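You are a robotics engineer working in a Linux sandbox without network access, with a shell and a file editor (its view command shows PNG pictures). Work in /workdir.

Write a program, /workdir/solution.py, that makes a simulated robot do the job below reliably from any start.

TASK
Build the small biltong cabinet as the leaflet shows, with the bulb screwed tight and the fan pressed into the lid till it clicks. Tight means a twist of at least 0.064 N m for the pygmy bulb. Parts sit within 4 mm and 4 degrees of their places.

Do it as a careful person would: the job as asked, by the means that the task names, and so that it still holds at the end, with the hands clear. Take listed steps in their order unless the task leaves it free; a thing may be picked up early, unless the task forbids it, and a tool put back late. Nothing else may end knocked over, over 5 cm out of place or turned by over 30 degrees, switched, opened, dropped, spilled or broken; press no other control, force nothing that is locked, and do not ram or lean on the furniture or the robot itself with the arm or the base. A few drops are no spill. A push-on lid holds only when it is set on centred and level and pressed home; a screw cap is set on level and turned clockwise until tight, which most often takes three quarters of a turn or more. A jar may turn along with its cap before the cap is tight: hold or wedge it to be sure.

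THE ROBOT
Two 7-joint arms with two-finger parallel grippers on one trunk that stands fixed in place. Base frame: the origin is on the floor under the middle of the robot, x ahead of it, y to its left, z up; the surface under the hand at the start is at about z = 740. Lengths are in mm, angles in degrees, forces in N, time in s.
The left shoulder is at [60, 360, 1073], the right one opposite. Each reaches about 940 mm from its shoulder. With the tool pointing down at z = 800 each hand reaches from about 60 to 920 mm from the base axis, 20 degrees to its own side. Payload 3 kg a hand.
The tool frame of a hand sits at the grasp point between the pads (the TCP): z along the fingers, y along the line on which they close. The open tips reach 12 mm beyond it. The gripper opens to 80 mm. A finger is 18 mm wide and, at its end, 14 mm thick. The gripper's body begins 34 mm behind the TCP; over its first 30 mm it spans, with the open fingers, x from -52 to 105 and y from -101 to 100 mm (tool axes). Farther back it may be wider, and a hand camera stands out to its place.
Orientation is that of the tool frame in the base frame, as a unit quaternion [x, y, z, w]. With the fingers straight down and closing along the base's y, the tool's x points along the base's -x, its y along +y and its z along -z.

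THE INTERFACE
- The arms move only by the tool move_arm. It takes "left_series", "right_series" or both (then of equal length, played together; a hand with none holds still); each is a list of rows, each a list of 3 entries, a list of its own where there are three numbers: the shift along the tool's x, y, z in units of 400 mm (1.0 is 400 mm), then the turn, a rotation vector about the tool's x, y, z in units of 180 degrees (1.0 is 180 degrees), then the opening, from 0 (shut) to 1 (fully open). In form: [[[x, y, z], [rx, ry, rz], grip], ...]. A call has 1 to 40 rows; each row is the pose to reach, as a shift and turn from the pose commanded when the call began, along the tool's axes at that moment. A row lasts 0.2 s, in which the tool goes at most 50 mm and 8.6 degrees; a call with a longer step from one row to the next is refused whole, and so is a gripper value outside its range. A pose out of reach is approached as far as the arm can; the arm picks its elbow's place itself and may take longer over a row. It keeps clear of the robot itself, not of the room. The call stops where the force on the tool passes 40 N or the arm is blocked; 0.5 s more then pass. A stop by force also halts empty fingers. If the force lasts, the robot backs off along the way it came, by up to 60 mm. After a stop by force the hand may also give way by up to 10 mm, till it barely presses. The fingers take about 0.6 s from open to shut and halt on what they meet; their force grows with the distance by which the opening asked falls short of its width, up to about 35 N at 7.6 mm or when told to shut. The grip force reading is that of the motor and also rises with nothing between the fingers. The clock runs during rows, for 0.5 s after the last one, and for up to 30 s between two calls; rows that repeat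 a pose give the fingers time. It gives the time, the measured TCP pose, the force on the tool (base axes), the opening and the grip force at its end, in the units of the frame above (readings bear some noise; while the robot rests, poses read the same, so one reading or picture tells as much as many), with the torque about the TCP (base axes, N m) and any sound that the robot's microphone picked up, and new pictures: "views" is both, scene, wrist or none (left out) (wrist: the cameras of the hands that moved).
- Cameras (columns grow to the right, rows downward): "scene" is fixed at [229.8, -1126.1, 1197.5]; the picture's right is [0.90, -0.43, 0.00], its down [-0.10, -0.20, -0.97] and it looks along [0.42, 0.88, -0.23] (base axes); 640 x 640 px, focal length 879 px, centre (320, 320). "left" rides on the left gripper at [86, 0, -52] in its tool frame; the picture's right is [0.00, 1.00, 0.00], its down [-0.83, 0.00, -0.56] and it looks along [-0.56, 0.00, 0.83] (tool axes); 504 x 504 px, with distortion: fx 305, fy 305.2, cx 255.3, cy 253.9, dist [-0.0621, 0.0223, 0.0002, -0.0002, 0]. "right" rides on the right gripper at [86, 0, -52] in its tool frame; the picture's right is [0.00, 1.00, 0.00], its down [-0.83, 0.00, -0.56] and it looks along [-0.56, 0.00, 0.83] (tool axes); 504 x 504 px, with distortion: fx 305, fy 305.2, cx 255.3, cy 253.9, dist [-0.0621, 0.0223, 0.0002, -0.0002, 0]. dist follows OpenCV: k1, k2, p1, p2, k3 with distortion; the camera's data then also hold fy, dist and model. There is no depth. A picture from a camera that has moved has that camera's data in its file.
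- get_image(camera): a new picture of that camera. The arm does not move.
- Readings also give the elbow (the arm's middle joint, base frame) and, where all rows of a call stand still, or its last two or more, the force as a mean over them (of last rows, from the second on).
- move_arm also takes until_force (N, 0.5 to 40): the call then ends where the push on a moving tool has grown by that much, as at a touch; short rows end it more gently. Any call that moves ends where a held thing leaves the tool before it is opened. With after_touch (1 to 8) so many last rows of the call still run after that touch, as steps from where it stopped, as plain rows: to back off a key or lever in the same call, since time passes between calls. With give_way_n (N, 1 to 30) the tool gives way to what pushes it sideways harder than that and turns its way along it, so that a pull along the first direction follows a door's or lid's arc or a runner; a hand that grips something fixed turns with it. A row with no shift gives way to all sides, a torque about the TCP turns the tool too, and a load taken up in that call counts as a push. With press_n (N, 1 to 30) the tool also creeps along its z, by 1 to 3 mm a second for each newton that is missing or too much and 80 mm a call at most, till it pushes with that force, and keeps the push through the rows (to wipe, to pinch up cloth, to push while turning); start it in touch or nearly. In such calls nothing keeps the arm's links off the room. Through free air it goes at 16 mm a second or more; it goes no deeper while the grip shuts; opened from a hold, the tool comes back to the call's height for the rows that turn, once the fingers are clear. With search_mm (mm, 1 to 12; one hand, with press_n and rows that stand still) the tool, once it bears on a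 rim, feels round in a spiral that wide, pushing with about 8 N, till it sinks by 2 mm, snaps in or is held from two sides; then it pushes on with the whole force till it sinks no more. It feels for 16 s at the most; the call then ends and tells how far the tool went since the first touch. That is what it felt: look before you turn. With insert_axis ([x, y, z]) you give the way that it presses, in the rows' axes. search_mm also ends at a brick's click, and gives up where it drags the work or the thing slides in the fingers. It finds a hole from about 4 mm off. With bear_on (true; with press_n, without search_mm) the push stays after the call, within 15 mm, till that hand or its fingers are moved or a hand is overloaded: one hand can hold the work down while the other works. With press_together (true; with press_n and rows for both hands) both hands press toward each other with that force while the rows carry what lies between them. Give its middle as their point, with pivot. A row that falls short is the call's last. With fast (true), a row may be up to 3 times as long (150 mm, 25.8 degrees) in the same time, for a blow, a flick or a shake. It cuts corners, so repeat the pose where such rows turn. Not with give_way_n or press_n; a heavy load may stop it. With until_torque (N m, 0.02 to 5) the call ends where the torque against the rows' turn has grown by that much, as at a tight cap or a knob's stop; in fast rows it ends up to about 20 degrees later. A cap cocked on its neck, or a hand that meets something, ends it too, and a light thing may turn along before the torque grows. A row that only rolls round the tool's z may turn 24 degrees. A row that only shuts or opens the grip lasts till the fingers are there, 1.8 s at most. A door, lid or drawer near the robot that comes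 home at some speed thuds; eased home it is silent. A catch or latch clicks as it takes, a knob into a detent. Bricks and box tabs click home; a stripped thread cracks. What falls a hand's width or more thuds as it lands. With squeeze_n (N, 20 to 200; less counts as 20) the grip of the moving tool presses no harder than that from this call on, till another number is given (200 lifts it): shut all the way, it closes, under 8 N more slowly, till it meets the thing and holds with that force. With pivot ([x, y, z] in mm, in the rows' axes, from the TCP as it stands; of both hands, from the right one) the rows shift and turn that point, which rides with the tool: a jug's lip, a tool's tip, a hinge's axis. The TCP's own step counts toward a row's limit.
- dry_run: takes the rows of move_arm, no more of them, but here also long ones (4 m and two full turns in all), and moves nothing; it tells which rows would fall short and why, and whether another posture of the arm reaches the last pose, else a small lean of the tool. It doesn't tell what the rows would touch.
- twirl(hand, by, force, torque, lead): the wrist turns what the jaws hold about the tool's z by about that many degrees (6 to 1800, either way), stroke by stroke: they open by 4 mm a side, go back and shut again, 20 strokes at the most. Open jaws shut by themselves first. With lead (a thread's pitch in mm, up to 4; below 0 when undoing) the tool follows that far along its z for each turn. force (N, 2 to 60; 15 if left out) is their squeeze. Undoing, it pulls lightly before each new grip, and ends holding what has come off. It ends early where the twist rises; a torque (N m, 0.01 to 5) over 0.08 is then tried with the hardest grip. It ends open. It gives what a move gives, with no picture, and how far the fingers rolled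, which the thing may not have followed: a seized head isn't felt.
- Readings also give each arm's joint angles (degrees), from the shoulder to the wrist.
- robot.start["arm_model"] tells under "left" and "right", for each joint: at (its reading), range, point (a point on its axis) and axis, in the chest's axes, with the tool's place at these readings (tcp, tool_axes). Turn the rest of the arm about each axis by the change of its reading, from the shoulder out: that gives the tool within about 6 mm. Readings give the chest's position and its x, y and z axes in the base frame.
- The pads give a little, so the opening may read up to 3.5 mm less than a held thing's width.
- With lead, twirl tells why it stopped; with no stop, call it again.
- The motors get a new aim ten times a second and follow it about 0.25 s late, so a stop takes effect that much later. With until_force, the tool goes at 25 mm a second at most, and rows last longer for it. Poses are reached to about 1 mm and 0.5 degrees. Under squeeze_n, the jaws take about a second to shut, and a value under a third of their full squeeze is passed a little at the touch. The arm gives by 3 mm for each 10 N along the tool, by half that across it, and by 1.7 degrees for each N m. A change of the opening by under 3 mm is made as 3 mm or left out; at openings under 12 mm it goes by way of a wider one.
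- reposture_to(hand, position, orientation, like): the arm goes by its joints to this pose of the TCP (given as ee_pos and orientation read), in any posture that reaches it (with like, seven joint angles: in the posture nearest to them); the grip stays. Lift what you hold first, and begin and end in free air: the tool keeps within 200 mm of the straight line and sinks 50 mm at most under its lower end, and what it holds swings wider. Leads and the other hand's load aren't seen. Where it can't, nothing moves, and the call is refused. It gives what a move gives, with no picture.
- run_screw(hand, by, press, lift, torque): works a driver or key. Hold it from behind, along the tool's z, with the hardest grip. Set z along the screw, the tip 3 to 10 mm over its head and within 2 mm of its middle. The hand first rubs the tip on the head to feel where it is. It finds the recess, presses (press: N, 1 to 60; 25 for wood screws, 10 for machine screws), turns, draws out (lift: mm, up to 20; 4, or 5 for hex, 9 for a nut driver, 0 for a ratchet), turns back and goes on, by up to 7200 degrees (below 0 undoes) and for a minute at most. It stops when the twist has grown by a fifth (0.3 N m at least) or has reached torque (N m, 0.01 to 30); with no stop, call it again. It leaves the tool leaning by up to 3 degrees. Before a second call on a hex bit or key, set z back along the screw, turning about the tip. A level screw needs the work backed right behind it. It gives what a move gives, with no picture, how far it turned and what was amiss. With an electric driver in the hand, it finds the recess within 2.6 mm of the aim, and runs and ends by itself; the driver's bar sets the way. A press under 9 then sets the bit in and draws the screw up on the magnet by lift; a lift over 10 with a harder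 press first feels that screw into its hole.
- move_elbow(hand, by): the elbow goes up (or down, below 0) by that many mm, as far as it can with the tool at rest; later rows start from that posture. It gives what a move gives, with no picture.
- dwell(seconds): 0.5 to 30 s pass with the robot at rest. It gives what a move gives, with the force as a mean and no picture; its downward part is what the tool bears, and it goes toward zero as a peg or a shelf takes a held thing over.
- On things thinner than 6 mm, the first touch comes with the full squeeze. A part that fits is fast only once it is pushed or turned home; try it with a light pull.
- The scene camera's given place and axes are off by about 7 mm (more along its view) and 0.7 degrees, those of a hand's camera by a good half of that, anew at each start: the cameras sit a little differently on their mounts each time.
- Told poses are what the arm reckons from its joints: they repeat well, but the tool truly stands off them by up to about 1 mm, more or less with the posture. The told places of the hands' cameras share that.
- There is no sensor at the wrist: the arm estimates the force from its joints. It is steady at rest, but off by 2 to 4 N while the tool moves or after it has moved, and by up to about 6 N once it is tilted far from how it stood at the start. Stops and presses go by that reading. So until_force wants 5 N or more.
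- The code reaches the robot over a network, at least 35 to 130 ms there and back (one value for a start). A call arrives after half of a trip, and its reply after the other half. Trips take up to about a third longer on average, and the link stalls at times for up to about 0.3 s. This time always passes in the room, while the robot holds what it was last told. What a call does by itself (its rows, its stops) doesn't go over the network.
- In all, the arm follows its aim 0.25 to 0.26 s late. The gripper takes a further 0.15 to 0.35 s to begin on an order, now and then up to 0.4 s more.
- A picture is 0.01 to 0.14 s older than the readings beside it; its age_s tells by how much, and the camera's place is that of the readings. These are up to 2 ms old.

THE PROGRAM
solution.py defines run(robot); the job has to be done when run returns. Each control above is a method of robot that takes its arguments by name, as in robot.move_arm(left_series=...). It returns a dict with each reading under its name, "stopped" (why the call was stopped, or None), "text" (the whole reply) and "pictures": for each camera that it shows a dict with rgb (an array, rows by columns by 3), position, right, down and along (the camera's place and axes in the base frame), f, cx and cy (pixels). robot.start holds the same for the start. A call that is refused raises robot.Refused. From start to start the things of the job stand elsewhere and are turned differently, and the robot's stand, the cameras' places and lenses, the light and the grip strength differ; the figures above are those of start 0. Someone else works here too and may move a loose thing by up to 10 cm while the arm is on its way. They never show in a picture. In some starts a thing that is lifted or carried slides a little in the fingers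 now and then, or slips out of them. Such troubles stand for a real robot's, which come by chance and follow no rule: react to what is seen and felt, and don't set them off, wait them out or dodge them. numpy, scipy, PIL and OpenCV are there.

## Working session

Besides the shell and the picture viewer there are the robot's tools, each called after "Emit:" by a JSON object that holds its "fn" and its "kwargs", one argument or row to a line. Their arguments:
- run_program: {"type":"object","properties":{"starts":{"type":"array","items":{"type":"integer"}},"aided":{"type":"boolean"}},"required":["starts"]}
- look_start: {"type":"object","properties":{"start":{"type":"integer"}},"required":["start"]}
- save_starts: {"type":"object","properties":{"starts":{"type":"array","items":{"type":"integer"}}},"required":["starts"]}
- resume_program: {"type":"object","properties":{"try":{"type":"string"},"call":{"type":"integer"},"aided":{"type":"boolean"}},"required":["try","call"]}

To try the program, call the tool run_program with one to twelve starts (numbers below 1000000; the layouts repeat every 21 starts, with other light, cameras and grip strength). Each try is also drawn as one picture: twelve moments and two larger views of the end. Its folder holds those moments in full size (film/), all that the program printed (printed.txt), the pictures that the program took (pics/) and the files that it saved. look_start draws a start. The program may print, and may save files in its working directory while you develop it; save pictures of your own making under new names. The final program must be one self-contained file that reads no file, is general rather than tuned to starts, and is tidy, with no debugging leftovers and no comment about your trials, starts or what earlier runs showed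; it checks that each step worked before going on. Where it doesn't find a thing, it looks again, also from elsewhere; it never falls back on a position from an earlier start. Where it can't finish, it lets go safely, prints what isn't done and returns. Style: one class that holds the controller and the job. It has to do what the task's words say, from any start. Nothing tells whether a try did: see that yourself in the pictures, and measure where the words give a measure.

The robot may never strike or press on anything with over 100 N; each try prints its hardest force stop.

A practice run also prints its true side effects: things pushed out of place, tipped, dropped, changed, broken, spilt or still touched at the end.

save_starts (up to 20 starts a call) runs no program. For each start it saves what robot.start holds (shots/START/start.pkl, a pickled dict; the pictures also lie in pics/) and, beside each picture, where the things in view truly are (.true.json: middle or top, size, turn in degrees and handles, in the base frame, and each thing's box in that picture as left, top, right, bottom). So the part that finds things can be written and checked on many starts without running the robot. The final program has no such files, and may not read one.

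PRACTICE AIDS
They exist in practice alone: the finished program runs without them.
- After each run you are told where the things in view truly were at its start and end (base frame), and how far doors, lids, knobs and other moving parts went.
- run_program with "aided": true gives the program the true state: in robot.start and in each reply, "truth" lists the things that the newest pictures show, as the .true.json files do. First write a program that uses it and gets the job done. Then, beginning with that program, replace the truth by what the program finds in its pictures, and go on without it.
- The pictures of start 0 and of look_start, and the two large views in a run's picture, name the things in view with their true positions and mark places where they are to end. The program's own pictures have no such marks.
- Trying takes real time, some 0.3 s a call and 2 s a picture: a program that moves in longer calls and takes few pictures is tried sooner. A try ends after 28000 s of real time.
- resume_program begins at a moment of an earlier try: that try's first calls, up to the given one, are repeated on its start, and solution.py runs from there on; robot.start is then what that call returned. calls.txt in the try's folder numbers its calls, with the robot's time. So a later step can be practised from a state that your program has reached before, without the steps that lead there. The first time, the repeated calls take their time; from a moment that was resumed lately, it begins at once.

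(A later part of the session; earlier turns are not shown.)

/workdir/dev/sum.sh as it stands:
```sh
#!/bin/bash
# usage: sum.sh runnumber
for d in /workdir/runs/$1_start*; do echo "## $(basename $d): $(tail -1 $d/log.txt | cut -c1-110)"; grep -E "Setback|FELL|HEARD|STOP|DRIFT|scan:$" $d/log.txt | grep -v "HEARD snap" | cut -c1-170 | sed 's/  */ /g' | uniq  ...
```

Emit:
{"fn": "run_program", "kwargs": {
  "starts": [43,46,48,51,52,54,59,44,45,47],
  "aided": true
}}

```text
start 43: the program ran to its end; ended at 985 s after 482 calls; force stops 0; side effects: none; picture: runs/031_start43/film.png
truly, at the start (base frame, mm): cabinet base middle [742.0, 207.0, 768.0], turned -97.0 degrees; grooved post middle [738.0, 417.0, 843.0], turned -90.0 degrees; grooved post middle [738.0, 353.0, 843.0], turned -90.0 degrees; grooved post middle [802.0, 417.0, 843.0], turned -90.0 degrees; grooved post middle [802.0, 353.0, 843.0], turned -90.0 degrees; clear wide panel middle [810.0, 555.0, 832.0], turned -90.0 degrees; notched end panel middle [690.0, 555.0, 832.0], turned -90.0 degrees; clear wide panel middle [870.0, 555.0, 832.0], turned -90.0 degrees; notched end panel middle [750.0, 555.0, 832.0], turned -90.0 degrees; hanging rod middle [660.0, -150.0, 764.0], turned -90.0 degrees; hanging rod middle [694.0, -150.0, 764.0], turned -90.0 degrees; hanging rod middle [730.0, -150.0, 764.0], turned -90.0 degrees; slotted drip shield middle [891.0, 120.0, 778.0], turned -118.0 degrees; cabinet lid middle [848.0, -145.0, 756.0], turned -94.0 degrees; pygmy bulb middle [670.0, 15.0, 771.0], turned -90.0 degrees; blue fan middle [746.0, 22.0, 756.0], turned -65.0 degrees
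truly, at the end (base frame, mm): cabinet base middle [599.0, 159.0, 768.0], turned -90.0 degrees; grooved post middle [660.0, 243.0, 847.0], turned -90.0 degrees; grooved post middle [658.0, 73.0, 848.0], turned -91.0 degrees; grooved post middle [539.0, 245.0, 847.0], turned -90.0 degrees; grooved post middle [538.0, 74.0, 848.0], turned -90.0 degrees; clear wide panel middle [538.0, 159.0, 859.0], turned 90.0 degrees; notched end panel middle [598.0, 74.0, 859.0], turned 179.0 degrees; clear wide panel middle [659.0, 159.0, 859.0], turned 89.0 degrees; notched end panel middle [598.0, 244.0, 859.0], turned 180.0 degrees; hanging rod middle [629.0, 159.0, 928.0], turned -90.0 degrees; hanging rod middle [598.0, 158.0, 928.0], turned -90.0 degrees; hanging rod middle [567.0, 158.0, 928.0], turned -91.0 degrees; slotted drip shield middle [598.0, 159.0, 813.0], turned -118.0 degrees; cabinet lid middle [598.0, 159.0, 953.0], turned -91.0 degrees; blue fan middle [598.0, 159.0, 970.0], turned -55.0 degrees
The cabinet is built.

start 46: the program ran to its end; ended at 992 s after 485 calls; force stops 0; side effects: none; picture: runs/031_start46/film.png
truly, at the start (base frame, mm): cabinet base middle [764.0, 183.0, 768.0], turned -87.0 degrees; grooved post middle [738.0, 417.0, 843.0], turned -90.0 degrees; grooved post middle [738.0, 353.0, 843.0], turned -90.0 degrees; grooved post middle [802.0, 417.0, 843.0], turned -90.0 degrees; grooved post middle [802.0, 353.0, 843.0], turned -90.0 degrees; clear wide panel middle [810.0, 555.0, 832.0], turned -90.0 degrees; notched end panel middle [690.0, 555.0, 832.0], turned -90.0 degrees; clear wide panel middle [870.0, 555.0, 832.0], turned -90.0 degrees; notched end panel middle [750.0, 555.0, 832.0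], turned -90.0 degrees; hanging rod middle [660.0, -150.0, 764.0], turned -90.0 degrees; hanging rod middle [694.0, -150.0, 764.0], turned -90.0 degrees; hanging rod middle [730.0, -150.0, 764.0], turned -90.0 degrees; slotted drip shield middle [885.0, 15.0, 778.0], turned -86.0 degrees; cabinet lid middle [856.0, -172.0, 756.0], turned -87.0 degrees; pygmy bulb middle [670.0, 15.0, 771.0], turned -90.0 degrees; blue fan middle [737.0, 28.0, 756.0], turned -88.0 degrees
truly, at the end (base frame, mm): cabinet base middle [597.0, 159.0, 768.0], turned -90.0 degrees; grooved post middle [658.0, 244.0, 847.0], turned -90.0 degrees; grooved post middle [657.0, 74.0, 847.0], turned -91.0 degrees; grooved post middle [538.0, 244.0, 847.0], turned -91.0 degrees; grooved post middle [537.0, 74.0, 847.0], turned -90.0 degrees; clear wide panel middle [537.0, 159.0, 859.0], turned 89.0 degrees; notched end panel middle [596.0, 74.0, 859.0], turned 180.0 degrees; clear wide panel middle [658.0, 160.0, 859.0], turned 90.0 degrees; notched end panel middle [598.0, 244.0, 859.0], turned -180.0 degrees; hanging rod middle [628.0, 159.0, 928.0], turned -91.0 degrees; hanging rod middle [597.0, 159.0, 928.0], turned -91.0 degrees; hanging rod middle [566.0, 159.0, 928.0], turned -91.0 degrees; slotted drip shield middle [598.0, 159.0, 813.0], turned -87.0 degrees; cabinet lid middle [598.0, 159.0, 953.0], turned -91.0 degrees; blue fan middle [598.0, 159.0, 970.0], turned -79.0 degrees; clear lamp glass middle [650.0, 810.0, 785.0], turned -90.0 degrees
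The cabinet is built.

start 48: the program ran to its end; ended at 577 s after 264 calls; force stops 0; side effects: none; picture: runs/031_start48/film.png
truly, at the start (base frame, mm): cabinet base middle [794.0, 180.0, 768.0], turned -97.0 degrees; grooved post middle [738.0, 417.0, 843.0], turned -90.0 degrees; grooved post middle [738.0, 353.0, 843.0], turned -90.0 degrees; grooved post middle [802.0, 417.0, 843.0], turned -90.0 degrees; grooved post middle [802.0, 353.0, 843.0], turned -90.0 degrees; clear wide panel middle [810.0, 555.0, 832.0], turned -90.0 degrees; notched end panel middle [690.0, 555.0, 832.0], turned -90.0 degrees; clear wide panel middle [870.0, 555.0, 832.0], turned -90.0 degrees; notched end panel middle [750.0, 555.0, 832.0], turned -90.0 degrees; hanging rod middle [660.0, -150.0, 764.0], turned -90.0 degrees; hanging rod middle [694.0, -150.0, 764.0], turned -90.0 degrees; hanging rod middle [730.0, -150.0, 764.0], turned -90.0 degrees; slotted drip shield middle [873.0, -29.0, 778.0], turned -75.0 degrees; cabinet lid middle [856.0, -198.0, 756.0], turned -92.0 degrees; pygmy bulb middle [670.0, 15.0, 771.0], turned -90.0 degrees; blue fan middle [789.0, -23.0, 756.0], turned -102.0 degrees
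truly, at the end (base frame, mm): cabinet base middle [599.0, 159.0, 768.0], turned -90.0 degrees; grooved post middle [659.0, 245.0, 847.0], turned -90.0 degrees; grooved post middle [659.0, 75.0, 847.0], turned -90.0 degrees; grooved post middle [661.0, 325.0, 837.0], turned -92.0 degrees; grooved post middle [539.0, 74.0, 847.0], turned 0.0 degrees; clear wide panel middle [810.0, 555.0, 832.0], turned -90.0 degrees; notched end panel middle [690.0, 555.0, 832.0], turned -90.0 degrees; clear wide panel middle [870.0, 555.0, 832.0], turned -90.0 degrees; notched end panel middle [750.0, 555.0, 832.0], turned -90.0 degrees; hanging rod middle [660.0, -150.0, 764.0], turned -90.0 degrees; hanging rod middle [694.0, -150.0, 764.0], turned -90.0 degrees; hanging rod middle [730.0, -150.0, 764.0], turned -90.0 degrees; slotted drip shield middle [598.0, 160.0, 813.0], turned -55.0 degrees; cabinet lid middle [856.0, -198.0, 756.0], turned -92.0 degrees; blue fan middle [560.0, -150.0, 756.0], turned -112.0 degrees; clear lamp glass middle [650.0, 810.0, 785.0], turned -90.0 degrees
Stopped, as the post can't be reached. Not done: post, end panel, end panel, clear panel, clear panel, rod, rod, rod, lid, fan.

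start 51: the program ran to its end; ended at 948 s after 474 calls; force stops 0; side effects: none; picture: runs/031_start51/film.png
truly, at the start (base frame, mm): cabinet base middle [734.0, 173.0, 768.0], turned -93.0 degrees; grooved post middle [738.0, 417.0, 843.0], turned -90.0 degrees; grooved post middle [738.0, 353.0, 843.0], turned -90.0 degrees; grooved post middle [802.0, 417.0, 843.0], turned -90.0 degrees; grooved post middle [802.0, 353.0, 843.0], turned -90.0 degrees; clear wide panel middle [810.0, 555.0, 832.0], turned -90.0 degrees; notched end panel middle [690.0, 555.0, 832.0], turned -90.0 degrees; clear wide panel middle [870.0, 555.0, 832.0], turned -90.0 degrees; notched end panel middle [750.0, 555.0, 832.0], turned -90.0 degrees; hanging rod middle [660.0, -150.0, 764.0], turned -90.0 degrees; hanging rod middle [694.0, -150.0, 764.0], turned -90.0 degrees; hanging rod middle [730.0, -150.0, 764.0], turned -90.0 degrees; slotted drip shield middle [885.0, -17.0, 778.0], turned -73.0 degrees; cabinet lid middle [867.0, -204.0, 756.0], turned -89.0 degrees; pygmy bulb middle [670.0, 15.0, 771.0], turned -90.0 degrees; blue fan middle [790.0, 21.0, 756.0], turned -83.0 degrees
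truly, at the end (base frame, mm): cabinet base middle [598.0, 159.0, 768.0], turned -89.0 degrees; grooved post middle [656.0, 245.0, 847.0], turned -89.0 degrees; grooved post middle [659.0, 75.0, 847.0], turned -89.0 degrees; grooved post middle [537.0, 243.0, 847.0], turned -89.0 degrees; grooved post middle [539.0, 73.0, 847.0], turned -89.0 degrees; clear wide panel middle [538.0, 158.0, 859.0], turned 91.0 degrees; notched end panel middle [599.0, 73.0, 859.0], turned -179.0 degrees; clear wide panel middle [658.0, 161.0, 859.0], turned 91.0 degrees; notched end panel middle [596.0, 244.0, 859.0], turned -179.0 degrees; hanging rod middle [628.0, 159.0, 928.0], turned -89.0 degrees; hanging rod middle [598.0, 160.0, 928.0], turned -89.0 degrees; hanging rod middle [566.0, 158.0, 928.0], turned -89.0 degrees; slotted drip shield middle [598.0, 159.0, 813.0], turned -52.0 degrees; cabinet lid middle [596.0, 158.0, 953.0], turned -89.0 degrees; blue fan middle [596.0, 158.0, 970.0], turned 119.0 degrees; clear lamp glass middle [650.0, 810.0, 785.0], turned -90.0 degrees
The cabinet is built.

start 52: the program ran to its end; ended at 856 s after 445 calls; force stops 0; side effects: none; picture: runs/031_start52/film.png
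truly, at the start (base frame, mm): cabinet base middle [807.0, 194.0, 768.0], turned -67.0 degrees; grooved post middle [738.0, 417.0, 843.0], turned -90.0 degrees; grooved post middle [738.0, 353.0, 843.0], turned -90.0 degrees; grooved post middle [802.0, 417.0, 843.0], turned -90.0 degrees; grooved post middle [802.0, 353.0, 843.0], turned -90.0 degrees; clear wide panel middle [810.0, 555.0, 832.0], turned -90.0 degrees; notched end panel middle [690.0, 555.0, 832.0], turned -90.0 degrees; clear wide panel middle [870.0, 555.0, 832.0], turned -90.0 degrees; notched end panel middle [750.0, 555.0, 832.0], turned -90.0 degrees; hanging rod middle [660.0, -150.0, 764.0], turned -90.0 degrees; hanging rod middle [694.0, -150.0, 764.0], turned -90.0 degrees; hanging rod middle [730.0, -150.0, 764.0], turned -90.0 degrees; slotted drip shield middle [882.0, 6.0, 778.0], turned -118.0 degrees; cabinet lid middle [852.0, -184.0, 756.0], turned -95.0 degrees; pygmy bulb middle [670.0, 15.0, 771.0], turned -90.0 degrees; blue fan middle [782.0, -12.0, 756.0], turned -105.0 degrees
truly, at the end (base frame, mm): cabinet base middle [600.0, 160.0, 768.0], turned -91.0 degrees; grooved post middle [662.0, 243.0, 847.0], turned -91.0 degrees; grooved post middle [658.0, 74.0, 847.0], turned -91.0 degrees; grooved post middle [542.0, 246.0, 847.0], turned -91.0 degrees; grooved post middle [538.0, 76.0, 847.0], turned -91.0 degrees; clear wide panel middle [810.0, 555.0, 832.0], turned -90.0 degrees; notched end panel middle [598.0, 74.0, 859.0], turned 179.0 degrees; clear wide panel middle [870.0, 555.0, 832.0], turned -90.0 degrees; notched end panel middle [750.0, 636.0, 829.0], turned -90.0 degrees; hanging rod middle [660.0, -150.0, 764.0], turned -90.0 degrees; hanging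 rod middle [694.0, -150.0, 764.0], turned -90.0 degrees; hanging rod middle [730.0, -150.0, 764.0], turned -90.0 degrees; slotted drip shield middle [600.0, 160.0, 813.0], turned -100.0 degrees; cabinet lid middle [852.0, -184.0, 756.0], turned -95.0 degrees; blue fan middle [560.0, -150.0, 756.0], turned -115.0 degrees; clear lamp glass middle [650.0, 810.0, 785.0], turned -90.0 degrees
Stopped, as something is in the way of the end panel. Not done: end panel, clear panel, clear panel, rod, rod, rod, lid, fan.

start 54: the program ran to its end; ended at 1051 s after 512 calls; force stops 0; side effects: none; picture: runs/031_start54/film.png
truly, at the start (base frame, mm): cabinet base middle [745.0, 184.0, 768.0], turned -89.0 degrees; grooved post middle [738.0, 417.0, 843.0], turned -90.0 degrees; grooved post middle [738.0, 353.0, 843.0], turned -90.0 degrees; grooved post middle [802.0, 417.0, 843.0], turned -90.0 degrees; grooved post middle [802.0, 353.0, 843.0], turned -90.0 degrees; clear wide panel middle [810.0, 555.0, 832.0], turned -90.0 degrees; notched end panel middle [690.0, 555.0, 832.0], turned -90.0 degrees; clear wide panel middle [870.0, 555.0, 832.0], turned -90.0 degrees; notched end panel middle [750.0, 555.0, 832.0], turned -90.0 degrees; hanging rod middle [660.0, -150.0, 764.0], turned -90.0 degrees; hanging rod middle [694.0, -150.0, 764.0], turned -90.0 degrees; hanging rod middle [730.0, -150.0, 764.0], turned -90.0 degrees; slotted drip shield middle [908.0, 104.0, 778.0], turned -97.0 degrees; cabinet lid middle [859.0, -187.0, 756.0], turned -85.0 degrees; pygmy bulb middle [670.0, 15.0, 771.0], turned -90.0 degrees; blue fan middle [745.0, -5.0, 756.0], turned -94.0 degrees
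truly, at the end (base frame, mm): cabinet base middle [599.0, 160.0, 768.0], turned -90.0 degrees; grooved post middle [659.0, 245.0, 847.0], turned -90.0 degrees; grooved post middle [658.0, 75.0, 848.0], turned -91.0 degrees; grooved post middle [539.0, 246.0, 847.0], turned -90.0 degrees; grooved post middle [538.0, 76.0, 848.0], turned -90.0 degrees; clear wide panel middle [538.0, 162.0, 859.0], turned 90.0 degrees; notched end panel middle [597.0, 76.0, 859.0], turned 180.0 degrees; clear wide panel middle [659.0, 161.0, 859.0], turned 90.0 degrees; notched end panel middle [599.0, 246.0, 859.0], turned 180.0 degrees; hanging rod middle [629.0, 159.0, 928.0], turned -90.0 degrees; hanging rod middle [599.0, 160.0, 928.0], turned -90.0 degrees; hanging rod middle [567.0, 161.0, 928.0], turned -91.0 degrees; slotted drip shield middle [599.0, 161.0, 813.0], turned -98.0 degrees; cabinet lid middle [597.0, 159.0, 953.0], turned -90.0 degrees; clear lamp glass middle [650.0, 810.0, 785.0], turned -90.0 degrees
The cabinet is built.

start 59: the program ran to its end; ended at 993 s after 477 calls; force stops 0; side effects: none; picture: runs/031_start59/film.png
truly, at the start (base frame, mm): cabinet base middle [804.0, 187.0, 768.0], turned -106.0 degrees; grooved post middle [738.0, 417.0, 843.0], turned -90.0 degrees; grooved post middle [738.0, 353.0, 843.0], turned -90.0 degrees; grooved post middle [802.0, 417.0, 843.0], turned -90.0 degrees; grooved post middle [802.0, 353.0, 843.0], turned -90.0 degrees; clear wide panel middle [810.0, 555.0, 832.0], turned -90.0 degrees; notched end panel middle [690.0, 555.0, 832.0], turned -90.0 degrees; clear wide panel middle [870.0, 555.0, 832.0], turned -90.0 degrees; notched end panel middle [750.0, 555.0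, 832.0], turned -90.0 degrees; hanging rod middle [660.0, -150.0, 764.0], turned -90.0 degrees; hanging rod middle [694.0, -150.0, 764.0], turned -90.0 degrees; hanging rod middle [730.0, -150.0, 764.0], turned -90.0 degrees; slotted drip shield middle [877.0, -25.0, 778.0], turned -94.0 degrees; cabinet lid middle [853.0, -198.0, 756.0], turned -96.0 degrees; pygmy bulb middle [670.0, 15.0, 771.0], turned -90.0 degrees; blue fan middle [753.0, 11.0, 756.0], turned -120.0 degrees
truly, at the end (base frame, mm): cabinet base middle [599.0, 159.0, 768.0], turned -90.0 degrees; grooved post middle [660.0, 244.0, 847.0], turned -90.0 degrees; grooved post middle [658.0, 74.0, 847.0], turned -90.0 degrees; grooved post middle [540.0, 245.0, 847.0], turned -90.0 degrees; grooved post middle [539.0, 75.0, 847.0], turned -90.0 degrees; clear wide panel middle [539.0, 161.0, 859.0], turned 90.0 degrees; notched end panel middle [598.0, 74.0, 859.0], turned 179.0 degrees; clear wide panel middle [659.0, 160.0, 859.0], turned 90.0 degrees; notched end panel middle [599.0, 244.0, 859.0], turned 180.0 degrees; hanging rod middle [629.0, 159.0, 928.0], turned -90.0 degrees; hanging rod middle [599.0, 160.0, 928.0], turned -90.0 degrees; hanging rod middle [568.0, 160.0, 928.0], turned -90.0 degrees; slotted drip shield middle [600.0, 159.0, 813.0], turned -77.0 degrees; cabinet lid middle [600.0, 159.0, 953.0], turned -90.0 degrees; blue fan middle [600.0, 159.0, 970.0], turned -110.0 degrees
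The cabinet is built.

start 44: the program ran to its end; ended at 469 s after 190 calls; force stops 0; side effects: none; picture: runs/031_start44/film.png
truly, at the start (base frame, mm): cabinet base middle [754.0, 204.0, 768.0], turned -95.0 degrees; grooved post middle [738.0, 417.0, 843.0], turned -90.0 degrees; grooved post middle [738.0, 353.0, 843.0], turned -90.0 degrees; grooved post middle [802.0, 417.0, 843.0], turned -90.0 degrees; grooved post middle [802.0, 353.0, 843.0], turned -90.0 degrees; clear wide panel middle [810.0, 555.0, 832.0], turned -90.0 degrees; notched end panel middle [690.0, 555.0, 832.0], turned -90.0 degrees; clear wide panel middle [870.0, 555.0, 832.0], turned -90.0 degrees; notched end panel middle [750.0, 555.0, 832.0], turned -90.0 degrees; hanging rod middle [660.0, -150.0, 764.0], turned -90.0 degrees; hanging rod middle [694.0, -150.0, 764.0], turned -90.0 degrees; hanging rod middle [730.0, -150.0, 764.0], turned -90.0 degrees; slotted drip shield middle [854.0, 9.0, 778.0], turned -85.0 degrees; cabinet lid middle [857.0, -169.0, 756.0], turned -88.0 degrees; pygmy bulb middle [670.0, 15.0, 771.0], turned -90.0 degrees; blue fan middle [772.0, 42.0, 756.0], turned -82.0 degrees
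truly, at the end (base frame, mm): cabinet base middle [596.0, 160.0, 768.0], turned -90.0 degrees; grooved post middle [738.0, 417.0, 843.0], turned -90.0 degrees; grooved post middle [813.0, 228.0, 750.0], turned -90.0 degrees; grooved post middle [802.0, 417.0, 843.0], turned -90.0 degrees; grooved post middle [802.0, 353.0, 843.0], turned -90.0 degrees; clear wide panel middle [810.0, 555.0, 832.0], turned -90.0 degrees; notched end panel middle [690.0, 555.0, 832.0], turned -90.0 degrees; clear wide panel middle [870.0, 555.0, 832.0], turned -90.0 degrees; notched end panel middle [750.0, 555.0, 832.0], turned -90.0 degrees; hanging rod middle [660.0, -150.0, 764.0], turned -90.0 degrees; hanging rod middle [694.0, -150.0, 764.0], turned -90.0 degrees; hanging rod middle [730.0, -150.0, 764.0], turned -90.0 degrees; slotted drip shield middle [596.0, 161.0, 813.0], turned -78.0 degrees; cabinet lid middle [857.0, -169.0, 756.0], turned -88.0 degrees; blue fan middle [560.0, -151.0, 756.0], turned -103.0 degrees; clear lamp glass middle [650.0, 810.0, 785.0], turned -90.0 degrees
Stopped, as the post can't be reached. Not done: post, post, post, post, end panel, end panel, clear panel, clear panel, rod, rod, rod, lid, fan.

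start 45: the program ran to its end; ended at 798 s after 374 calls; force stops 0; side effects: none; picture: runs/031_start45/film.png
truly, at the start (base frame, mm): cabinet base middle [787.0, 185.0, 768.0], turned -101.0 degrees; grooved post middle [738.0, 417.0, 843.0], turned -90.0 degrees; grooved post middle [738.0, 353.0, 843.0], turned -90.0 degrees; grooved post middle [802.0, 417.0, 843.0], turned -90.0 degrees; grooved post middle [802.0, 353.0, 843.0], turned -90.0 degrees; clear wide panel middle [810.0, 555.0, 832.0], turned -90.0 degrees; notched end panel middle [690.0, 555.0, 832.0], turned -90.0 degrees; clear wide panel middle [870.0, 555.0, 832.0], turned -90.0 degrees; notched end panel middle [750.0, 555.0, 832.0], turned -90.0 degrees; hanging rod middle [660.0, -150.0, 764.0], turned -90.0 degrees; hanging rod middle [694.0, -150.0, 764.0], turned -90.0 degrees; hanging rod middle [730.0, -150.0, 764.0], turned -90.0 degrees; slotted drip shield middle [837.0, 5.0, 778.0], turned -95.0 degrees; cabinet lid middle [854.0, -158.0, 756.0], turned -88.0 degrees; pygmy bulb middle [670.0, 15.0, 771.0], turned -90.0 degrees; blue fan middle [741.0, 17.0, 756.0], turned -95.0 degrees
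truly, at the end (base frame, mm): cabinet base middle [596.0, 158.0, 768.0], turned -91.0 degrees; grooved post middle [658.0, 242.0, 847.0], turned -91.0 degrees; grooved post middle [654.0, 72.0, 847.0], turned -91.0 degrees; grooved post middle [537.0, 245.0, 848.0], turned -91.0 degrees; grooved post middle [534.0, 74.0, 847.0], turned -91.0 degrees; clear wide panel middle [535.0, 161.0, 859.0], turned 89.0 degrees; notched end panel middle [593.0, 73.0, 859.0], turned 179.0 degrees; clear wide panel middle [741.0, 146.0, 764.0], turned 124.0 degrees; notched end panel middle [598.0, 243.0, 859.0], turned 178.0 degrees; hanging rod middle [660.0, -150.0, 764.0], turned -90.0 degrees; hanging rod middle [694.0, -150.0, 764.0], turned -90.0 degrees; hanging rod middle [730.0, -150.0, 764.0], turned -90.0 degrees; slotted drip shield middle [596.0, 158.0, 813.0], turned -86.0 degrees; cabinet lid middle [854.0, -158.0, 756.0], turned -88.0 degrees; blue fan middle [559.0, -151.0, 756.0], turned -105.0 degrees
Stopped, as the clear panel can't be reached. Not done: clear panel, rod, rod, rod, lid, fan.

start 47: the program ran to its end; ended at 1064 s after 520 calls; force stops 0; side effects: none; picture: runs/031_start47/film.png
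truly, at the start (base frame, mm): cabinet base middle [821.0, 187.0, 768.0], turned -102.0 degrees; grooved post middle [738.0, 417.0, 843.0], turned -90.0 degrees; grooved post middle [738.0, 353.0, 843.0], turned -90.0 degrees; grooved post middle [802.0, 417.0, 843.0], turned -90.0 degrees; grooved post middle [802.0, 353.0, 843.0], turned -90.0 degrees; clear wide panel middle [810.0, 555.0, 832.0], turned -90.0 degrees; notched end panel middle [690.0, 555.0, 832.0], turned -90.0 degrees; clear wide panel middle [870.0, 555.0, 832.0], turned -90.0 degrees; notched end panel middle [750.0, 555.0, 832.0], turned -90.0 degrees; hanging rod middle [660.0, -150.0, 764.0], turned -90.0 degrees; hanging rod middle [694.0, -150.0, 764.0], turned -90.0 degrees; hanging rod middle [730.0, -150.0, 764.0], turned -90.0 degrees; slotted drip shield middle [844.0, 19.0, 778.0], turned -84.0 degrees; cabinet lid middle [863.0, -152.0, 756.0], turned -77.0 degrees; pygmy bulb middle [670.0, 15.0, 771.0], turned -90.0 degrees; blue fan middle [747.0, 11.0, 756.0], turned -83.0 degrees
truly, at the end (base frame, mm): cabinet base middle [596.0, 160.0, 768.0], turned -92.0 degrees; grooved post middle [659.0, 243.0, 848.0], turned -92.0 degrees; grooved post middle [653.0, 73.0, 848.0], turned -92.0 degrees; grooved post middle [533.0, 77.0, 847.0], turned -92.0 degrees; grooved post middle [540.0, 247.0, 847.0], turned -93.0 degrees; clear wide panel middle [536.0, 162.0, 859.0], turned 88.0 degrees; notched end panel middle [594.0, 75.0, 859.0], turned 178.0 degrees; clear wide panel middle [656.0, 157.0, 859.0], turned 88.0 degrees; notched end panel middle [599.0, 245.0, 859.0], turned 178.0 degrees; hanging rod middle [627.0, 159.0, 928.0], turned -91.0 degrees; hanging rod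 middle [596.0, 159.0, 928.0], turned -91.0 degrees; hanging rod middle [566.0, 161.0, 928.0], turned -92.0 degrees; slotted drip shield middle [596.0, 159.0, 813.0], turned -66.0 degrees; cabinet lid middle [596.0, 159.0, 953.0], turned -92.0 degrees; clear lamp glass middle [650.0, 810.0, 785.0], turned -90.0 degrees
The cabinet is built.
```

```bash
cd /workdir && dev/sum.sh 031 10
```

```text
## 031_start43: The cabinet is built.
## 031_start44: Stopped, as the post can't be reached. Not done: post, post, post, post, end panel, end panel, clear panel, cl
 [160] t=398 STOP stopped in row 7 (left hand): the held thing left the tool; the commanded pose is now the measured one [682.9, 167.2, 970.9] 0.0 
 FELL post from [738.6 352.9 746. ] bottom 799.0 [([813.0, 228.0, 750.0], 90)] scene
 FELL post from [738.6 352.9 746. ] bottom 799.0 [([813.0, 228.0, 750.0], 90)] left
Setback: the post slipped out of the fingers.
## 031_start45: Stopped, as the clear panel can't be reached. Not done: clear panel, rod, rod, rod, lid, fan.
 [343] t=718 STOP stopped in row 5 (left hand): the held thing left the tool; the commanded pose is now the measured one [714.4, 248.3, 957.3] 0.0 
 FELL clear panel from [870.3 556.2 748. ] bottom 814.0 [([741.0, 146.0, 764.0], 81)] scene
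 FELL clear panel from [870.3 556.2 748. ] bottom 814.0 [([741.0, 146.0, 764.0], 81)] left
Setback: the clear panel slipped out of the fingers.
## 031_start46: The cabinet is built.
## 031_start47: The cabinet is built.
 [405] t=839 STOP stopped in row 5 (right hand): the held thing left the tool; the commanded pose is now the measured one [728.9, -170.6, 805.9] 0.0 
 FELL rod from [ 729.5 -150.3 764. ] bottom 763.0 [([627.0, 159.0, 928.0], 9), ([596.0, 159.0, 928.0], 9), ([730.0, -146.0, 764.0], 9)] scene
 FELL rod from [ 729.5 -150.3 764. ] bottom 763.0 [([627.0, 159.0, 928.0], 9), ([596.0, 159.0, 928.0], 9), ([730.0, -146.0, 764.0], 9)] right
Setback: the rod slipped out of the fingers.
## 031_start48: Stopped, as the post can't be reached. Not done: post, end panel, end panel, clear panel, clear panel, rod, ro
 [233] t=511 STOP stopped in row 8 (left hand): the held thing left the tool; the commanded pose is now the measured one [610.7, 289.6, 969.2] 0.0 
 FELL post from [811.3 414. 746. ] bottom 798.0 [] scene
 FELL post from [811.3 414. 746. ] bottom 798.0 [] left
Setback: the post slipped out of the fingers.
## 031_start51: The cabinet is built.
## 031_start52:    [441] t=848 jaws 28 -> 27.8 [750.4 539.7 922.7]
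 [29] t=80 DRIFT base [-0.2 0.2 3. ] tilt 1 at [751.0, 185.0, 817.0] tcp [750.2 185.1 849.2] w 27.6
 [292] t=622 DRIFT end panel [-0.3 3.3 -0.3] tilt 3 at [598.0, 247.0, 1014.0] tcp [ 586.5 243.3 1103.9] w 2.9
 [299] t=633 DRIFT end panel [ 1.3 -2.6 0.9] tilt 14 at [620.0, 275.0, 1031.0] tcp [ 587.4 273.9 1116.4] w 2.9
 [303] t=638 DRIFT end panel [-4.6 0.4 -1.2] tilt 17 at [624.0, 244.0, 1023.0] tcp [ 586.1 242.9 1105.6] w 2.9
 [304] t=640 DRIFT end panel [-5.8 0.3 -1.2] tilt 21 at [630.0, 246.0, 1020.0] tcp [ 587.5 244.8 1100.3] w 2.9
 [306] t=645 DRIFT end panel [-17.6 -0.5 -6.7] tilt 34 at [644.0, 246.0, 1010.0] tcp [ 586.4 245.2 1079.6] w 2.9
 [308] t=647 DRIFT end panel [-10.8 0.3 -6.2] tilt 43 at [651.0, 246.0, 998.0] tcp [ 584.9 244.9 1059.3] w 2.9
 [310] t=651 DRIFT end panel [-3.9 -0.2 -3.9] tilt 47 at [655.0, 246.0, 998.0] tcp [ 585.4 245.3 1053.7] w 2.9
 [311] t=653 DRIFT end panel [32. -1.2 16.6] tilt 21 at [628.0, 246.0, 1024.0] tcp [ 586.6 246.3 1104.6] w 2.9
 [319] t=666 DRIFT end panel [-18.6 -0.7 -6.6] tilt 36 at [647.0, 243.0, 1015.0] tcp [ 587.7 244.2 1083.6] w 2.9
## 031_start54: The cabinet is built.
Setback: the pictures of the base disagree.
 [376] t=797 DRIFT clear panel [3. 0.7 0.1] tilt 0 at [660.0, 161.0, 1040.0] tcp [ 659.4 204.9 1101.8] w 4.0
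## 031_start59: The cabinet is built.
```

```bash
cd /workdir && for s in 44 48 45; do echo "#### $s"; awk '/STOP stopped/{f=1} f' runs/031_start$s/log.txt | cut -c1-230 | sed 's/  */ /g' | head -24; done
```

```text
#### 44
 [160] t=398 STOP stopped in row 7 (left hand): the held thing left the tool; the commanded pose is now the measured one [682.9, 167.2, 970.9] 0.0 
 FELL post from [738.6 352.9 746. ] bottom 799.0 [([813.0, 228.0, 750.0], 90)] scene
 FELL post from [738.6 352.9 746. ] bottom 799.0 [([813.0, 228.0, 750.0], 90)] left
 [164] t=402 jaws 44 -> 43.9 [683.1 167.3 970.8]
Setback: the post slipped out of the fingers.
 v38 search_fallen post 20s 0.50([814,229,749]|90) 0.50([814,229,749]|90) 0.50([814,229,749]|90) 0.50([814,229,749]|90) truth {(813.0, 228.0, 750.0, 90)}
 v41 confirm ([814,229,749]|90) q 0.61 0.61 0.63 0.63 0.43 True ([813,228,751]|90) err [0.2 0.4 0.8] tilt 90 dyaw -0.4
 no grasp post [715.7 229.1 750.1]
Stopped, as the post can't be reached. Not done: post, post, post, post, end panel, end panel, clear panel, clear panel, rod, rod, rod, lid, fan.
#### 48
 [233] t=511 STOP stopped in row 8 (left hand): the held thing left the tool; the commanded pose is now the measured one [610.7, 289.6, 969.2] 0.0 
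 FELL post from [811.3 414. 746. ] bottom 798.0 [] scene
 FELL post from [811.3 414. 746. ] bottom 798.0 [] left
 [237] t=514 jaws 44 -> 43.8 [610.8 289.4 969.2]
Setback: the post slipped out of the fingers.
 v47 search_fallen post 19s 0.62([659,245,847]|0) 0.62([659,245,847]|0) 0.58([661,325,837]|0) 0.58([661,325,837]|0) truth set()
 v50 confirm ([659,245,847]|0) q 0.7 0.7 0.69 0.69 0.39 True ([659,245,847]|0) err [-0.3 0.3 0.2] tilt 0 dyaw 0.3
 no grasp post [658.7 245.6 749.7]
Stopped, as the post can't be reached. Not done: post, end panel, end panel, clear panel, clear panel, rod, rod, rod, lid, fan.
#### 45
 [343] t=718 STOP stopped in row 5 (left hand): the held thing left the tool; the commanded pose is now the measured one [714.4, 248.3, 957.3] 0.0 
 FELL clear panel from [870.3 556.2 748. ] bottom 814.0 [([741.0, 146.0, 764.0], 81)] scene
 FELL clear panel from [870.3 556.2 748. ] bottom 814.0 [([741.0, 146.0, 764.0], 81)] left
 [347] t=722 jaws 28 -> 28.0 [714.5 248.2 957.3]
Setback: the clear panel slipped out of the fingers.
 v62 search_fallen clear panel 25s 0.60([742,146,763]|81) 0.60([742,146,763]|81) 0.60([742,146,763]|99) 0.60([742,146,763]|99) truth {(741.0, 146.0, 764.0, 81)}
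 v65 confirm ([742,146,763]|81) q 0.63 0.63 0.63 0.63 0.43 0.43 True ([741,146,764]|81) err [0.4 0.3 0.1] tilt 81 dyaw -0.3
 no grasp clear panel [809.6 193.4 750.7]
Stopped, as the clear panel can't be reached. Not done: clear panel, rod, rod, rod, lid, fan.
```

```bash
cd /workdir && awk '/install end panel/{n++} n>=2' runs/031_start52/log.txt | cut -c1-190 | sed 's/  */ /g' | head -34; echo; grep -B8 -A12 "disagree" runs/031_start54/log.txt | cut -c1-190 | sed 's/  */ /g'
```

```text
== [278] t=595 real=953 install end panel J [16 11 14] [ 8 -33 -14]
 grasp end panel left [749.4 540.9 893.5 0. -0. 89.9] cost 25 over -87
 v51 see_loose end panel q0.63 at [750.2 554.9 748. ] d [ 0.8 -1.5 0. ] [-0. -0. 0.2] err [ 0.2 -0.1 -0. ] tilt 0 dyaw 0.1
 [284] t=609 jaws 0 -> 4.0 [750.1 539.2 893. ]
 v52 see_load end panel q 0.5 0.49 0.52 d [-3.9 -0.1 -2. ] [ 0. -0.3 0. ] err [ 0.6 0.1 26.7] tilt 0 dyaw -0.3
 v52 see_cabinet frame q0.62 at [598.6 158.8 739.3] d [ 1. -0. -0.6] [ 0. -0. -0.1] 
 v52 between_supports post top q0.66 at [538.6 244. 749.8] d [-0.2 0.1 -0. ] [-0. -0. -0.] err [-0.4 -0. 0.3] tilt 0 dyaw -0.1
 v52 between_supports post top q0.59 at [658.5 243.7 749.8] d [-0.3 0.1 -0. ] [-0. 0. 0.] err [-0.5 0.7 0.3] tilt 0 dyaw -0.1
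 [292] t=622 DRIFT end panel [-0.3 3.3 -0.3] tilt 3 at [598.0, 247.0, 1014.0] tcp [ 586.5 243.3 1103.9] w 2.9
 lined up in 4 [-0.52, -0.17, 177.67] [-0.11, 0.3, -0.17]
 sink to 161.0 F7: 161.2 False [-1. -0.3] [-0.8, 0.7, 1.1]
 v53 swung True [ 0. 14.6 -0. ] err [-15.6 -4.2 26.1] tilt 3 dyaw -0.3
 [299] t=633 DRIFT end panel [ 1.3 -2.6 0.9] tilt 14 at [620.0, 275.0, 1031.0] tcp [ 587.4 273.9 1116.4] w 2.9
 v54 see_load end panel q 0.17 0.15 0.22 d [ 0. 0. -0.] [-0. 0. 0.] err [-21.4 -0.6 21.3] tilt 14 dyaw -0.0
 v54 see_cabinet frame q0.63 at [598.6 158.8 739.3] d [-0. -0. -0.5] [ 0. -0. -0.] 
 v54 between_supports post top q0.72 at [538.6 244. 749.8] d [-0.1 0.1 -0. ] [-0. -0. -0.] err [-0.4 0. 0.3] tilt 0 dyaw -0.1
 v54 between_supports post top q0.50 at [658.5 243.6 749.8] d [-0.3 -0. -0. ] [ 0. -0. 0.] err [-0.5 0.6 0.3] tilt 0 dyaw -0.1
 [303] SHORT move_arm [586.1, 242.9, 1105.6] [4.4, -10.1, 8.6, 129.2, -2.2, 46.2, 14.2] 
 [303] t=638 DRIFT end panel [-4.6 0.4 -1.2] tilt 17 at [624.0, 244.0, 1023.0] tcp [ 586.1 242.9 1105.6] w 2.9
 [304] t=640 DRIFT end panel [-5.8 0.3 -1.2] tilt 21 at [630.0, 246.0, 1020.0] tcp [ 587.5 244.8 1100.3] w 2.9
 lined up in 4 [-0.48, 0.34, 178.28] [-0.32, -0.23, 0.07]
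 [306] t=645 DRIFT end panel [-17.6 -0.5 -6.7] tilt 34 at [644.0, 246.0, 1010.0] tcp [ 586.4 245.2 1079.6] w 2.9
 sink to 161.0 F7: 157.3 False [-0.6 0.4] [-2.7, 1.5, 6.2]
 v55 swung False [ 0. -0. 0.] err [-46.1 -1.4 6.5] tilt 34 dyaw -0.1
 [308] t=647 DRIFT end panel [-10.8 0.3 -6.2] tilt 43 at [651.0, 246.0, 998.0] tcp [ 584.9 244.9 1059.3] w 2.9
 sink to 12.0 F8: 137.0 True [-3. 0.1] [-3.9, 2.8, 4.3]
 sink to 12.0 F12: 135.4 True [-1.4 0.1] [-4.2, 1.2, 6.0]
 [310] t=651 DRIFT end panel [-3.9 -0.2 -3.9] tilt 47 at [655.0, 246.0, 998.0] tcp [ 585.4 245.3 1053.7] w 2.9
 sink to 12.0 F18: 131.5 True [-0.7 0.2] [-4.3, 0.4, 6.4]
 [311] t=653 DRIFT end panel [32. -1.2 16.6] tilt 21 at [628.0, 246.0, 1024.0] tcp [ 586.6 246.3 1104.6] w 2.9
 v56 see_load end panel q 0.12 0.1 0.15 d [ 0. 0. -0.] [-0. 0. 0.] err [-29.5 0.3 16.7] tilt 21 dyaw -0.1
 v56 see_cabinet frame q0.65 at [599.6 159.1 738.9] d [ 1. 0.4 -0.9] [-0. 0. -0.2] 
 v56 between_supports post top q0.73 at [539.9 244.6 749.8] d [-0.2 0.2 -0. ] [-0. 0. -0.] err [-0.1 0.6 0.3] tilt 0 dyaw 0.7
 v56 between_supports post top q0.53 at [659.1 243.9 749.8] d [-0.9 0.1 -0. ] [-0. -0. 0.] err [0.1 0.9 0.3] tilt 0 dyaw 0.7

 v6 see_loose base q0.87 at [744.4 182.9 740. ] d [0.3 0.2 0. ] [-0. 0. 0.] err [-0.6 -1.1 0.5] tilt 0 dyaw -0.3
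 v7 close_in base q0.77 at [744.2 183.3 739.6] d [-0.2 0.4 -0.4] [ 0. -0. 0.] err [-0.8 -0.7 0.1] tilt 0 dyaw -0.3
 [26] t=75 jaws 0 -> 26.6 [744.8 183. 797. ]
 v8 see_load base q 0.68 0.69 d [-0.6 -0. -0.4] [ 0. -0. -2.1] err [-0.9 -0.8 0.2] tilt 0 dyaw 0.0
 sink to -10.0 F7: -0.3 True [ 0.6 -0.3] [-1.5, -1.0, -7.5]
 [33] t=87 jaws 60 -> 59.4 [598.8 159.5 797. ]
== [35] t=90 real=432 calibrate left J [14 16 7] [ 7 -32 -13]
 v9 see_cabinet base q0.88 at [598.3 159.3 739.4] d [ 0.3 -0.7 -0.6] [-0. 0. -0.3] err [-0.7 -0.7 -0.1] tilt 0 dyaw -0.3
Setback: the pictures of the base disagree.
 v17 see_cabinet base q0.06 at [597.7 159.5 740.1] d [-0.6 0.2 0.1] [-0. -0. -1.3] err [-78.3 -30.5 0.6] tilt 0 dyaw 0.3
 mount left [-0.14, -0.51, -0.62] [-0.06, 0.12, -0.12] cab [675.3 188.7 739.6] -1.63
== [69] t=138 real=479 place_base () J [ 1 28 17] [ 7 -32 -13]
 grasp base left [675.3 188.7 796.6 -0. -0. -11.6] cost 0 over -157
 v24 see_loose base q0.90 at [675.1 188.7 739.6] d [-0.2 -0. 0. ] [-0. -0. 0.] err [-0.9 -1.3 0.1] tilt 0 dyaw 0.4
 v25 close_in base q0.59 at [675.4 188.5 739.9] d [ 0.3 -0.2 0.3] [-0. -0. 0.] err [-0.6 -1.5 0.4] tilt 0 dyaw 0.4
 [77] t=154 jaws 0 -> 27.4 [675.2 188.6 797.1]
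 v26 see_load base q 0.7 0.7 d [-0.3 -0.1 -1.1] [ 0.1 -0. 7.7] err [-0.5 -1.1 0. ] tilt 0 dyaw 0.4
 sink to -10.0 F7: -0.1 True [0.2 0. ] [-2.3, 0.9, -8.2]
 [84] t=166 jaws 60 -> 59.4 [598.2 160. 797.9]
== [86] t=169 real=510 calibrate right J [ 8 16 13] [ 7 -32 -13]
 v27 see_cabinet base q0.80 at [598.7 159.5 738.9] d [ 0.7 -0.5 -1.1] [-0. 0. 0.2] err [-0.3 -1.5 -0.6] tilt 0 dyaw 0.2
```

```bash
cd /workdir && for d in runs/02[0-9]_* runs/031_*; do [ -f $d/log.txt ] && grep -A1 "held thing left" $d/log.txt | grep -v rig | tr '\n' ' ' | sed "s/\[[0-9]*\] t=[0-9]* STOP stopped in row [0-9]* (\(left\|right\) hand): the held thing left the tool; the commanded pose is now the measured one/\n$(basename $d) /g" | sed 's/  */ /g' | cut -c1-150 | grep FELL; done; grep -n "" runs/031_start52/calls.txt | sed -n '284,293p' | cut -c1-200
```

```text
026_start19 [780.6, 78.8, 937.2] 38.4 FELL shield from [866.9 39.3 740. ] bottom 875.0 [([953.0, -10.0, 780.0], 119)] 
026_start2 [738.3, 417.2, 976.9] 0.0 FELL post from [738.1 416.7 746. ] bottom 786.0 [([738.0, 417.0, 844.0], 0), ([658.0, 74.0, 848.0], 0), ([802.0, 
 FELL rod from [ 730.4 -148.3 764. ] bottom 803.0 [([628.0, 159.0, 928.0], 9), ([597.0, 158.0, 928.0], 9), ([732.0, -132.0, 764.0], 9)] -- FELL lid fr
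026_start5 [708.4, 248.0, 1107.5] 0.0 FELL clear panel from [870.1 554.3 748. ] bottom 964.0 [([538.0, 159.0, 859.0], 0), ([749.0, 36.0, 766.0], 84)] 
026_start6 [673.1, 168.5, 837.2] 0.0 FELL base from [793.5 180.9 740. ] bottom 780.0 [([741.0, 174.0, 768.0], 0)] -- 
026_start6 [640.4, 307.8, 1111.5] 0.0 FELL end panel from [690.3 554.5 748. ] bottom 967.0 [([551.0, 177.0, 820.0], 90), ([750.0, 555.0, 832.0], 0)] 
 FELL end panel from [690.7 555.4 748. ] bottom 812.0 [([650.0, 543.0, 765.0], 87)] scene -- FELL clear panel from [810.8 555.7 748. ] bottom 813.0 [(
029_start38 [841.0, 500.8, 933.5] 0.0 FELL clear panel from [869.6 555. 748. ] bottom 812.0 [] scene 
031_start44 [682.9, 167.2, 970.9] 0.0 FELL post from [738.6 352.9 746. ] bottom 799.0 [([813.0, 228.0, 750.0], 90)] scene 
031_start45 [714.4, 248.3, 957.3] 0.0 FELL clear panel from [870.3 556.2 748. ] bottom 814.0 [([741.0, 146.0, 764.0], 81)] scene 
 FELL rod from [ 729.5 -150.3 764. ] bottom 763.0 [([627.0, 159.0, 928.0], 9), ([596.0, 159.0, 928.0], 9), ([730.0, -146.0, 764.0], 9)] scene 
031_start48 [610.7, 289.6, 969.2] 0.0 FELL post from [811.3 414. 746. ] bottom 798.0 [] scene 
284:284 608.9 s move_arm
285:285 610.5 s move_arm
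286:286 612.0 s move_arm
287:287 615.3 s move_arm
288:288 617.1 s move_arm
289:289 618.5 s move_arm
290:290 618.6 s get_image
291:291 620.5 s move_arm
292:292 621.9 s move_arm
293:293 623.7 s move_arm
```

```bash
cd /workdir && cat dev/replay.py dev/ed.py && python3 - <<'P'
import cv2,numpy as np
a=[cv2.imread(f'/workdir/runs/031_start52/v{i:03d}.png') for i in (48,52)]
cv2.imwrite('/tmp/m.png',np.hstack(a))
P
grep -n "see_load end panel" runs/031_start52/log.txt | head -2 | cut -c1-150
```

```text
from t1 import *
def base():
    st=pickle.load(open('/workdir/shots/0/start.pkl','rb')); return CabinetBuilder(fake(st))
def load(B,run,i,state=True):
    d=pickle.load(open(f'/workdir/runs/{run}/v{i:03d}.pkl','rb')); v=NS(**d); v.tint=None
    v.rgb=cv2.imread(f'/workdir/runs/{run}/v{i:03d}.png')[:,:,::-1].astype(np.float32)
    logs=np.log(cv2.GaussianBlur(v.rgb,(0,0),1.0)+4); v.chroma=logs[...,:2]-logs[...,1:]-v.grey
    B.mount_error=d['mount_error']; B.width=d['width']; B.tool[v.hand]=v.tool; v.gripper=B.own_boxes(v.hand)
    if state:
        B.loose=[(B.parts[n],P) for n,P in d['loose']]; B.built=[(B.parts[n],P) for n,P in d['built']]; B.cabinet=d['cabinet']
        B.racks=[(B.parts[n].rack,P) for n,P in d.get('racks',[])]; B.lost=dict(d.get('lost',{}))
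        B.load=d['load'] and NS(**dict(d['load'],part=B.parts[d['load']['part']]))
    return v
def fits(run):
    f=open(f'/workdir/runs/{run}/fits.pkl','rb'); out=[]
    while True:
        try: out.append(pickle.load(f))
        except EOFError: return out
def draw(B,v,items,size=504,crop=False,txt=''):
    im=v.rgb.astype(np.uint8).copy(); U=[]
    for part,pose in items:
        P,a,_=B.outline(v,B.shape_at(part,pose),B.screens(v,part,pose)); U.append(B.project(v,P))
    A=np.concatenate(U) if U else np.zeros((0,2)); c=np.array([252,252.]); r=252
    if crop and len(A): c=(A.min(0)+A.max(0))/2; r=min(252,np.ptp(A,axis=0).max()/2+20)
    k=size/(2*r); im=cv2.warpAffine(im,np.array([[k,0,size/2-k*c[0]],[0,k,size/2-k*c[1]]]),(size,size),flags=cv2.INTER_CUBIC)
    for n,u in enumerate(U):
        for p in (u-c)*k+size/2: cv2.circle(im,(int(p[0]*16),int(p[1]*16)),12,[(0,255,0),(255,0,255),(0,255,255)][n%3],-1,cv2.LINE_AA,4)
    cv2.putText(im,txt,(4,14),0,0.45,(255,255,0),1); return im
def grid(ims,cols,out='/tmp/m.png'):
    ims=list(ims)
    while len(ims)%cols: ims.append(np.zeros_like(ims[0]))
    cv2.imwrite(out,np.vstack([np.hstack(ims[i:i+cols]) for i in range(0,len(ims),cols)])[:,:,::-1])
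def drawq(B,v,part,pose,size=600,txt=''):
    P,a,_=B.outline(v,B.shape_at(part,pose),B.screens(v,part,pose)); U=B.project(v,P)
    L=B.layers(v,part,1); k=np.rint(np.arctan2(a[:,1],a[:,0])*16/2/np.pi).astype(int)%16
    q=L[k,np.rint(U[:,1]).astype(int),np.rint(U[:,0]).astype(int)]
    c=(U.min(0)+U.max(0))/2 if len(U) else np.array([252,252.]); r=min(252,np.ptp(U,axis=0).max()/2+20) if len(U) else 252; z=size/(2*r)
    im=cv2.warpAffine(v.rgb.astype(np.uint8),np.array([[z,0,size/2-z*c[0]],[0,z,size/2-z*c[1]]]),(size,size),flags=cv2.INTER_CUBIC)
    for p,s in zip((U-c)*z+size/2,q): cv2.circle(im,(int(p[0]*16),int(p[1]*16)),24,(int(255*(1-s)),int(255*s),0 if s>0.3 else 255),-1,cv2.LINE_AA,4)
    cv2.putText(im,txt+' %.2f'%q.mean(),(4,14),0,0.45,(255,255,0),1); return im
import glob
def sub(a,b):
    hits=[f for f in sorted(glob.glob('/workdir/src/*.py')) if a in open(f).read()]
    assert len(hits)==1,(a,hits); s=open(hits[0]).read(); assert s.count(a)==1,(a,s.count(a)); open(hits[0],'w').write(s.replace(a,b))
def method(name,new):
    """replace a whole method by new text ('' deletes it)"""
    import re
    for f in sorted(glob.glob('/workdir/src/*.py')):
        s=open(f).read(); m=re.search(r'(    @staticmethod\n)?    def %s\(.*?(?=\n\n    [@d#]|\n\n\n|\n*\Z)'%name,s,re.S)
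        if m:
            open(f,'w').write(s[:m.start()]+new.strip('\n')+s[m.end():] if new else s[:m.start()]+s[m.end()+2:]); return
    raise KeyError(name)
105:   v48 see_load end panel q 0.83 0.86 0.69 d [-0.1 -0.2  0. ] [ 0.  -0.4  0.1] err [ 0.4 -0.1  0.5] tilt 0 dyaw -0.4
119:   v52 see_load end panel q 0.5 0.49 0.52 d [-3.9 -0.1 -2. ] [ 0.  -0.3  0. ] err [ 0.6  0.1 26.7] tilt 0 dyaw -0.3
```

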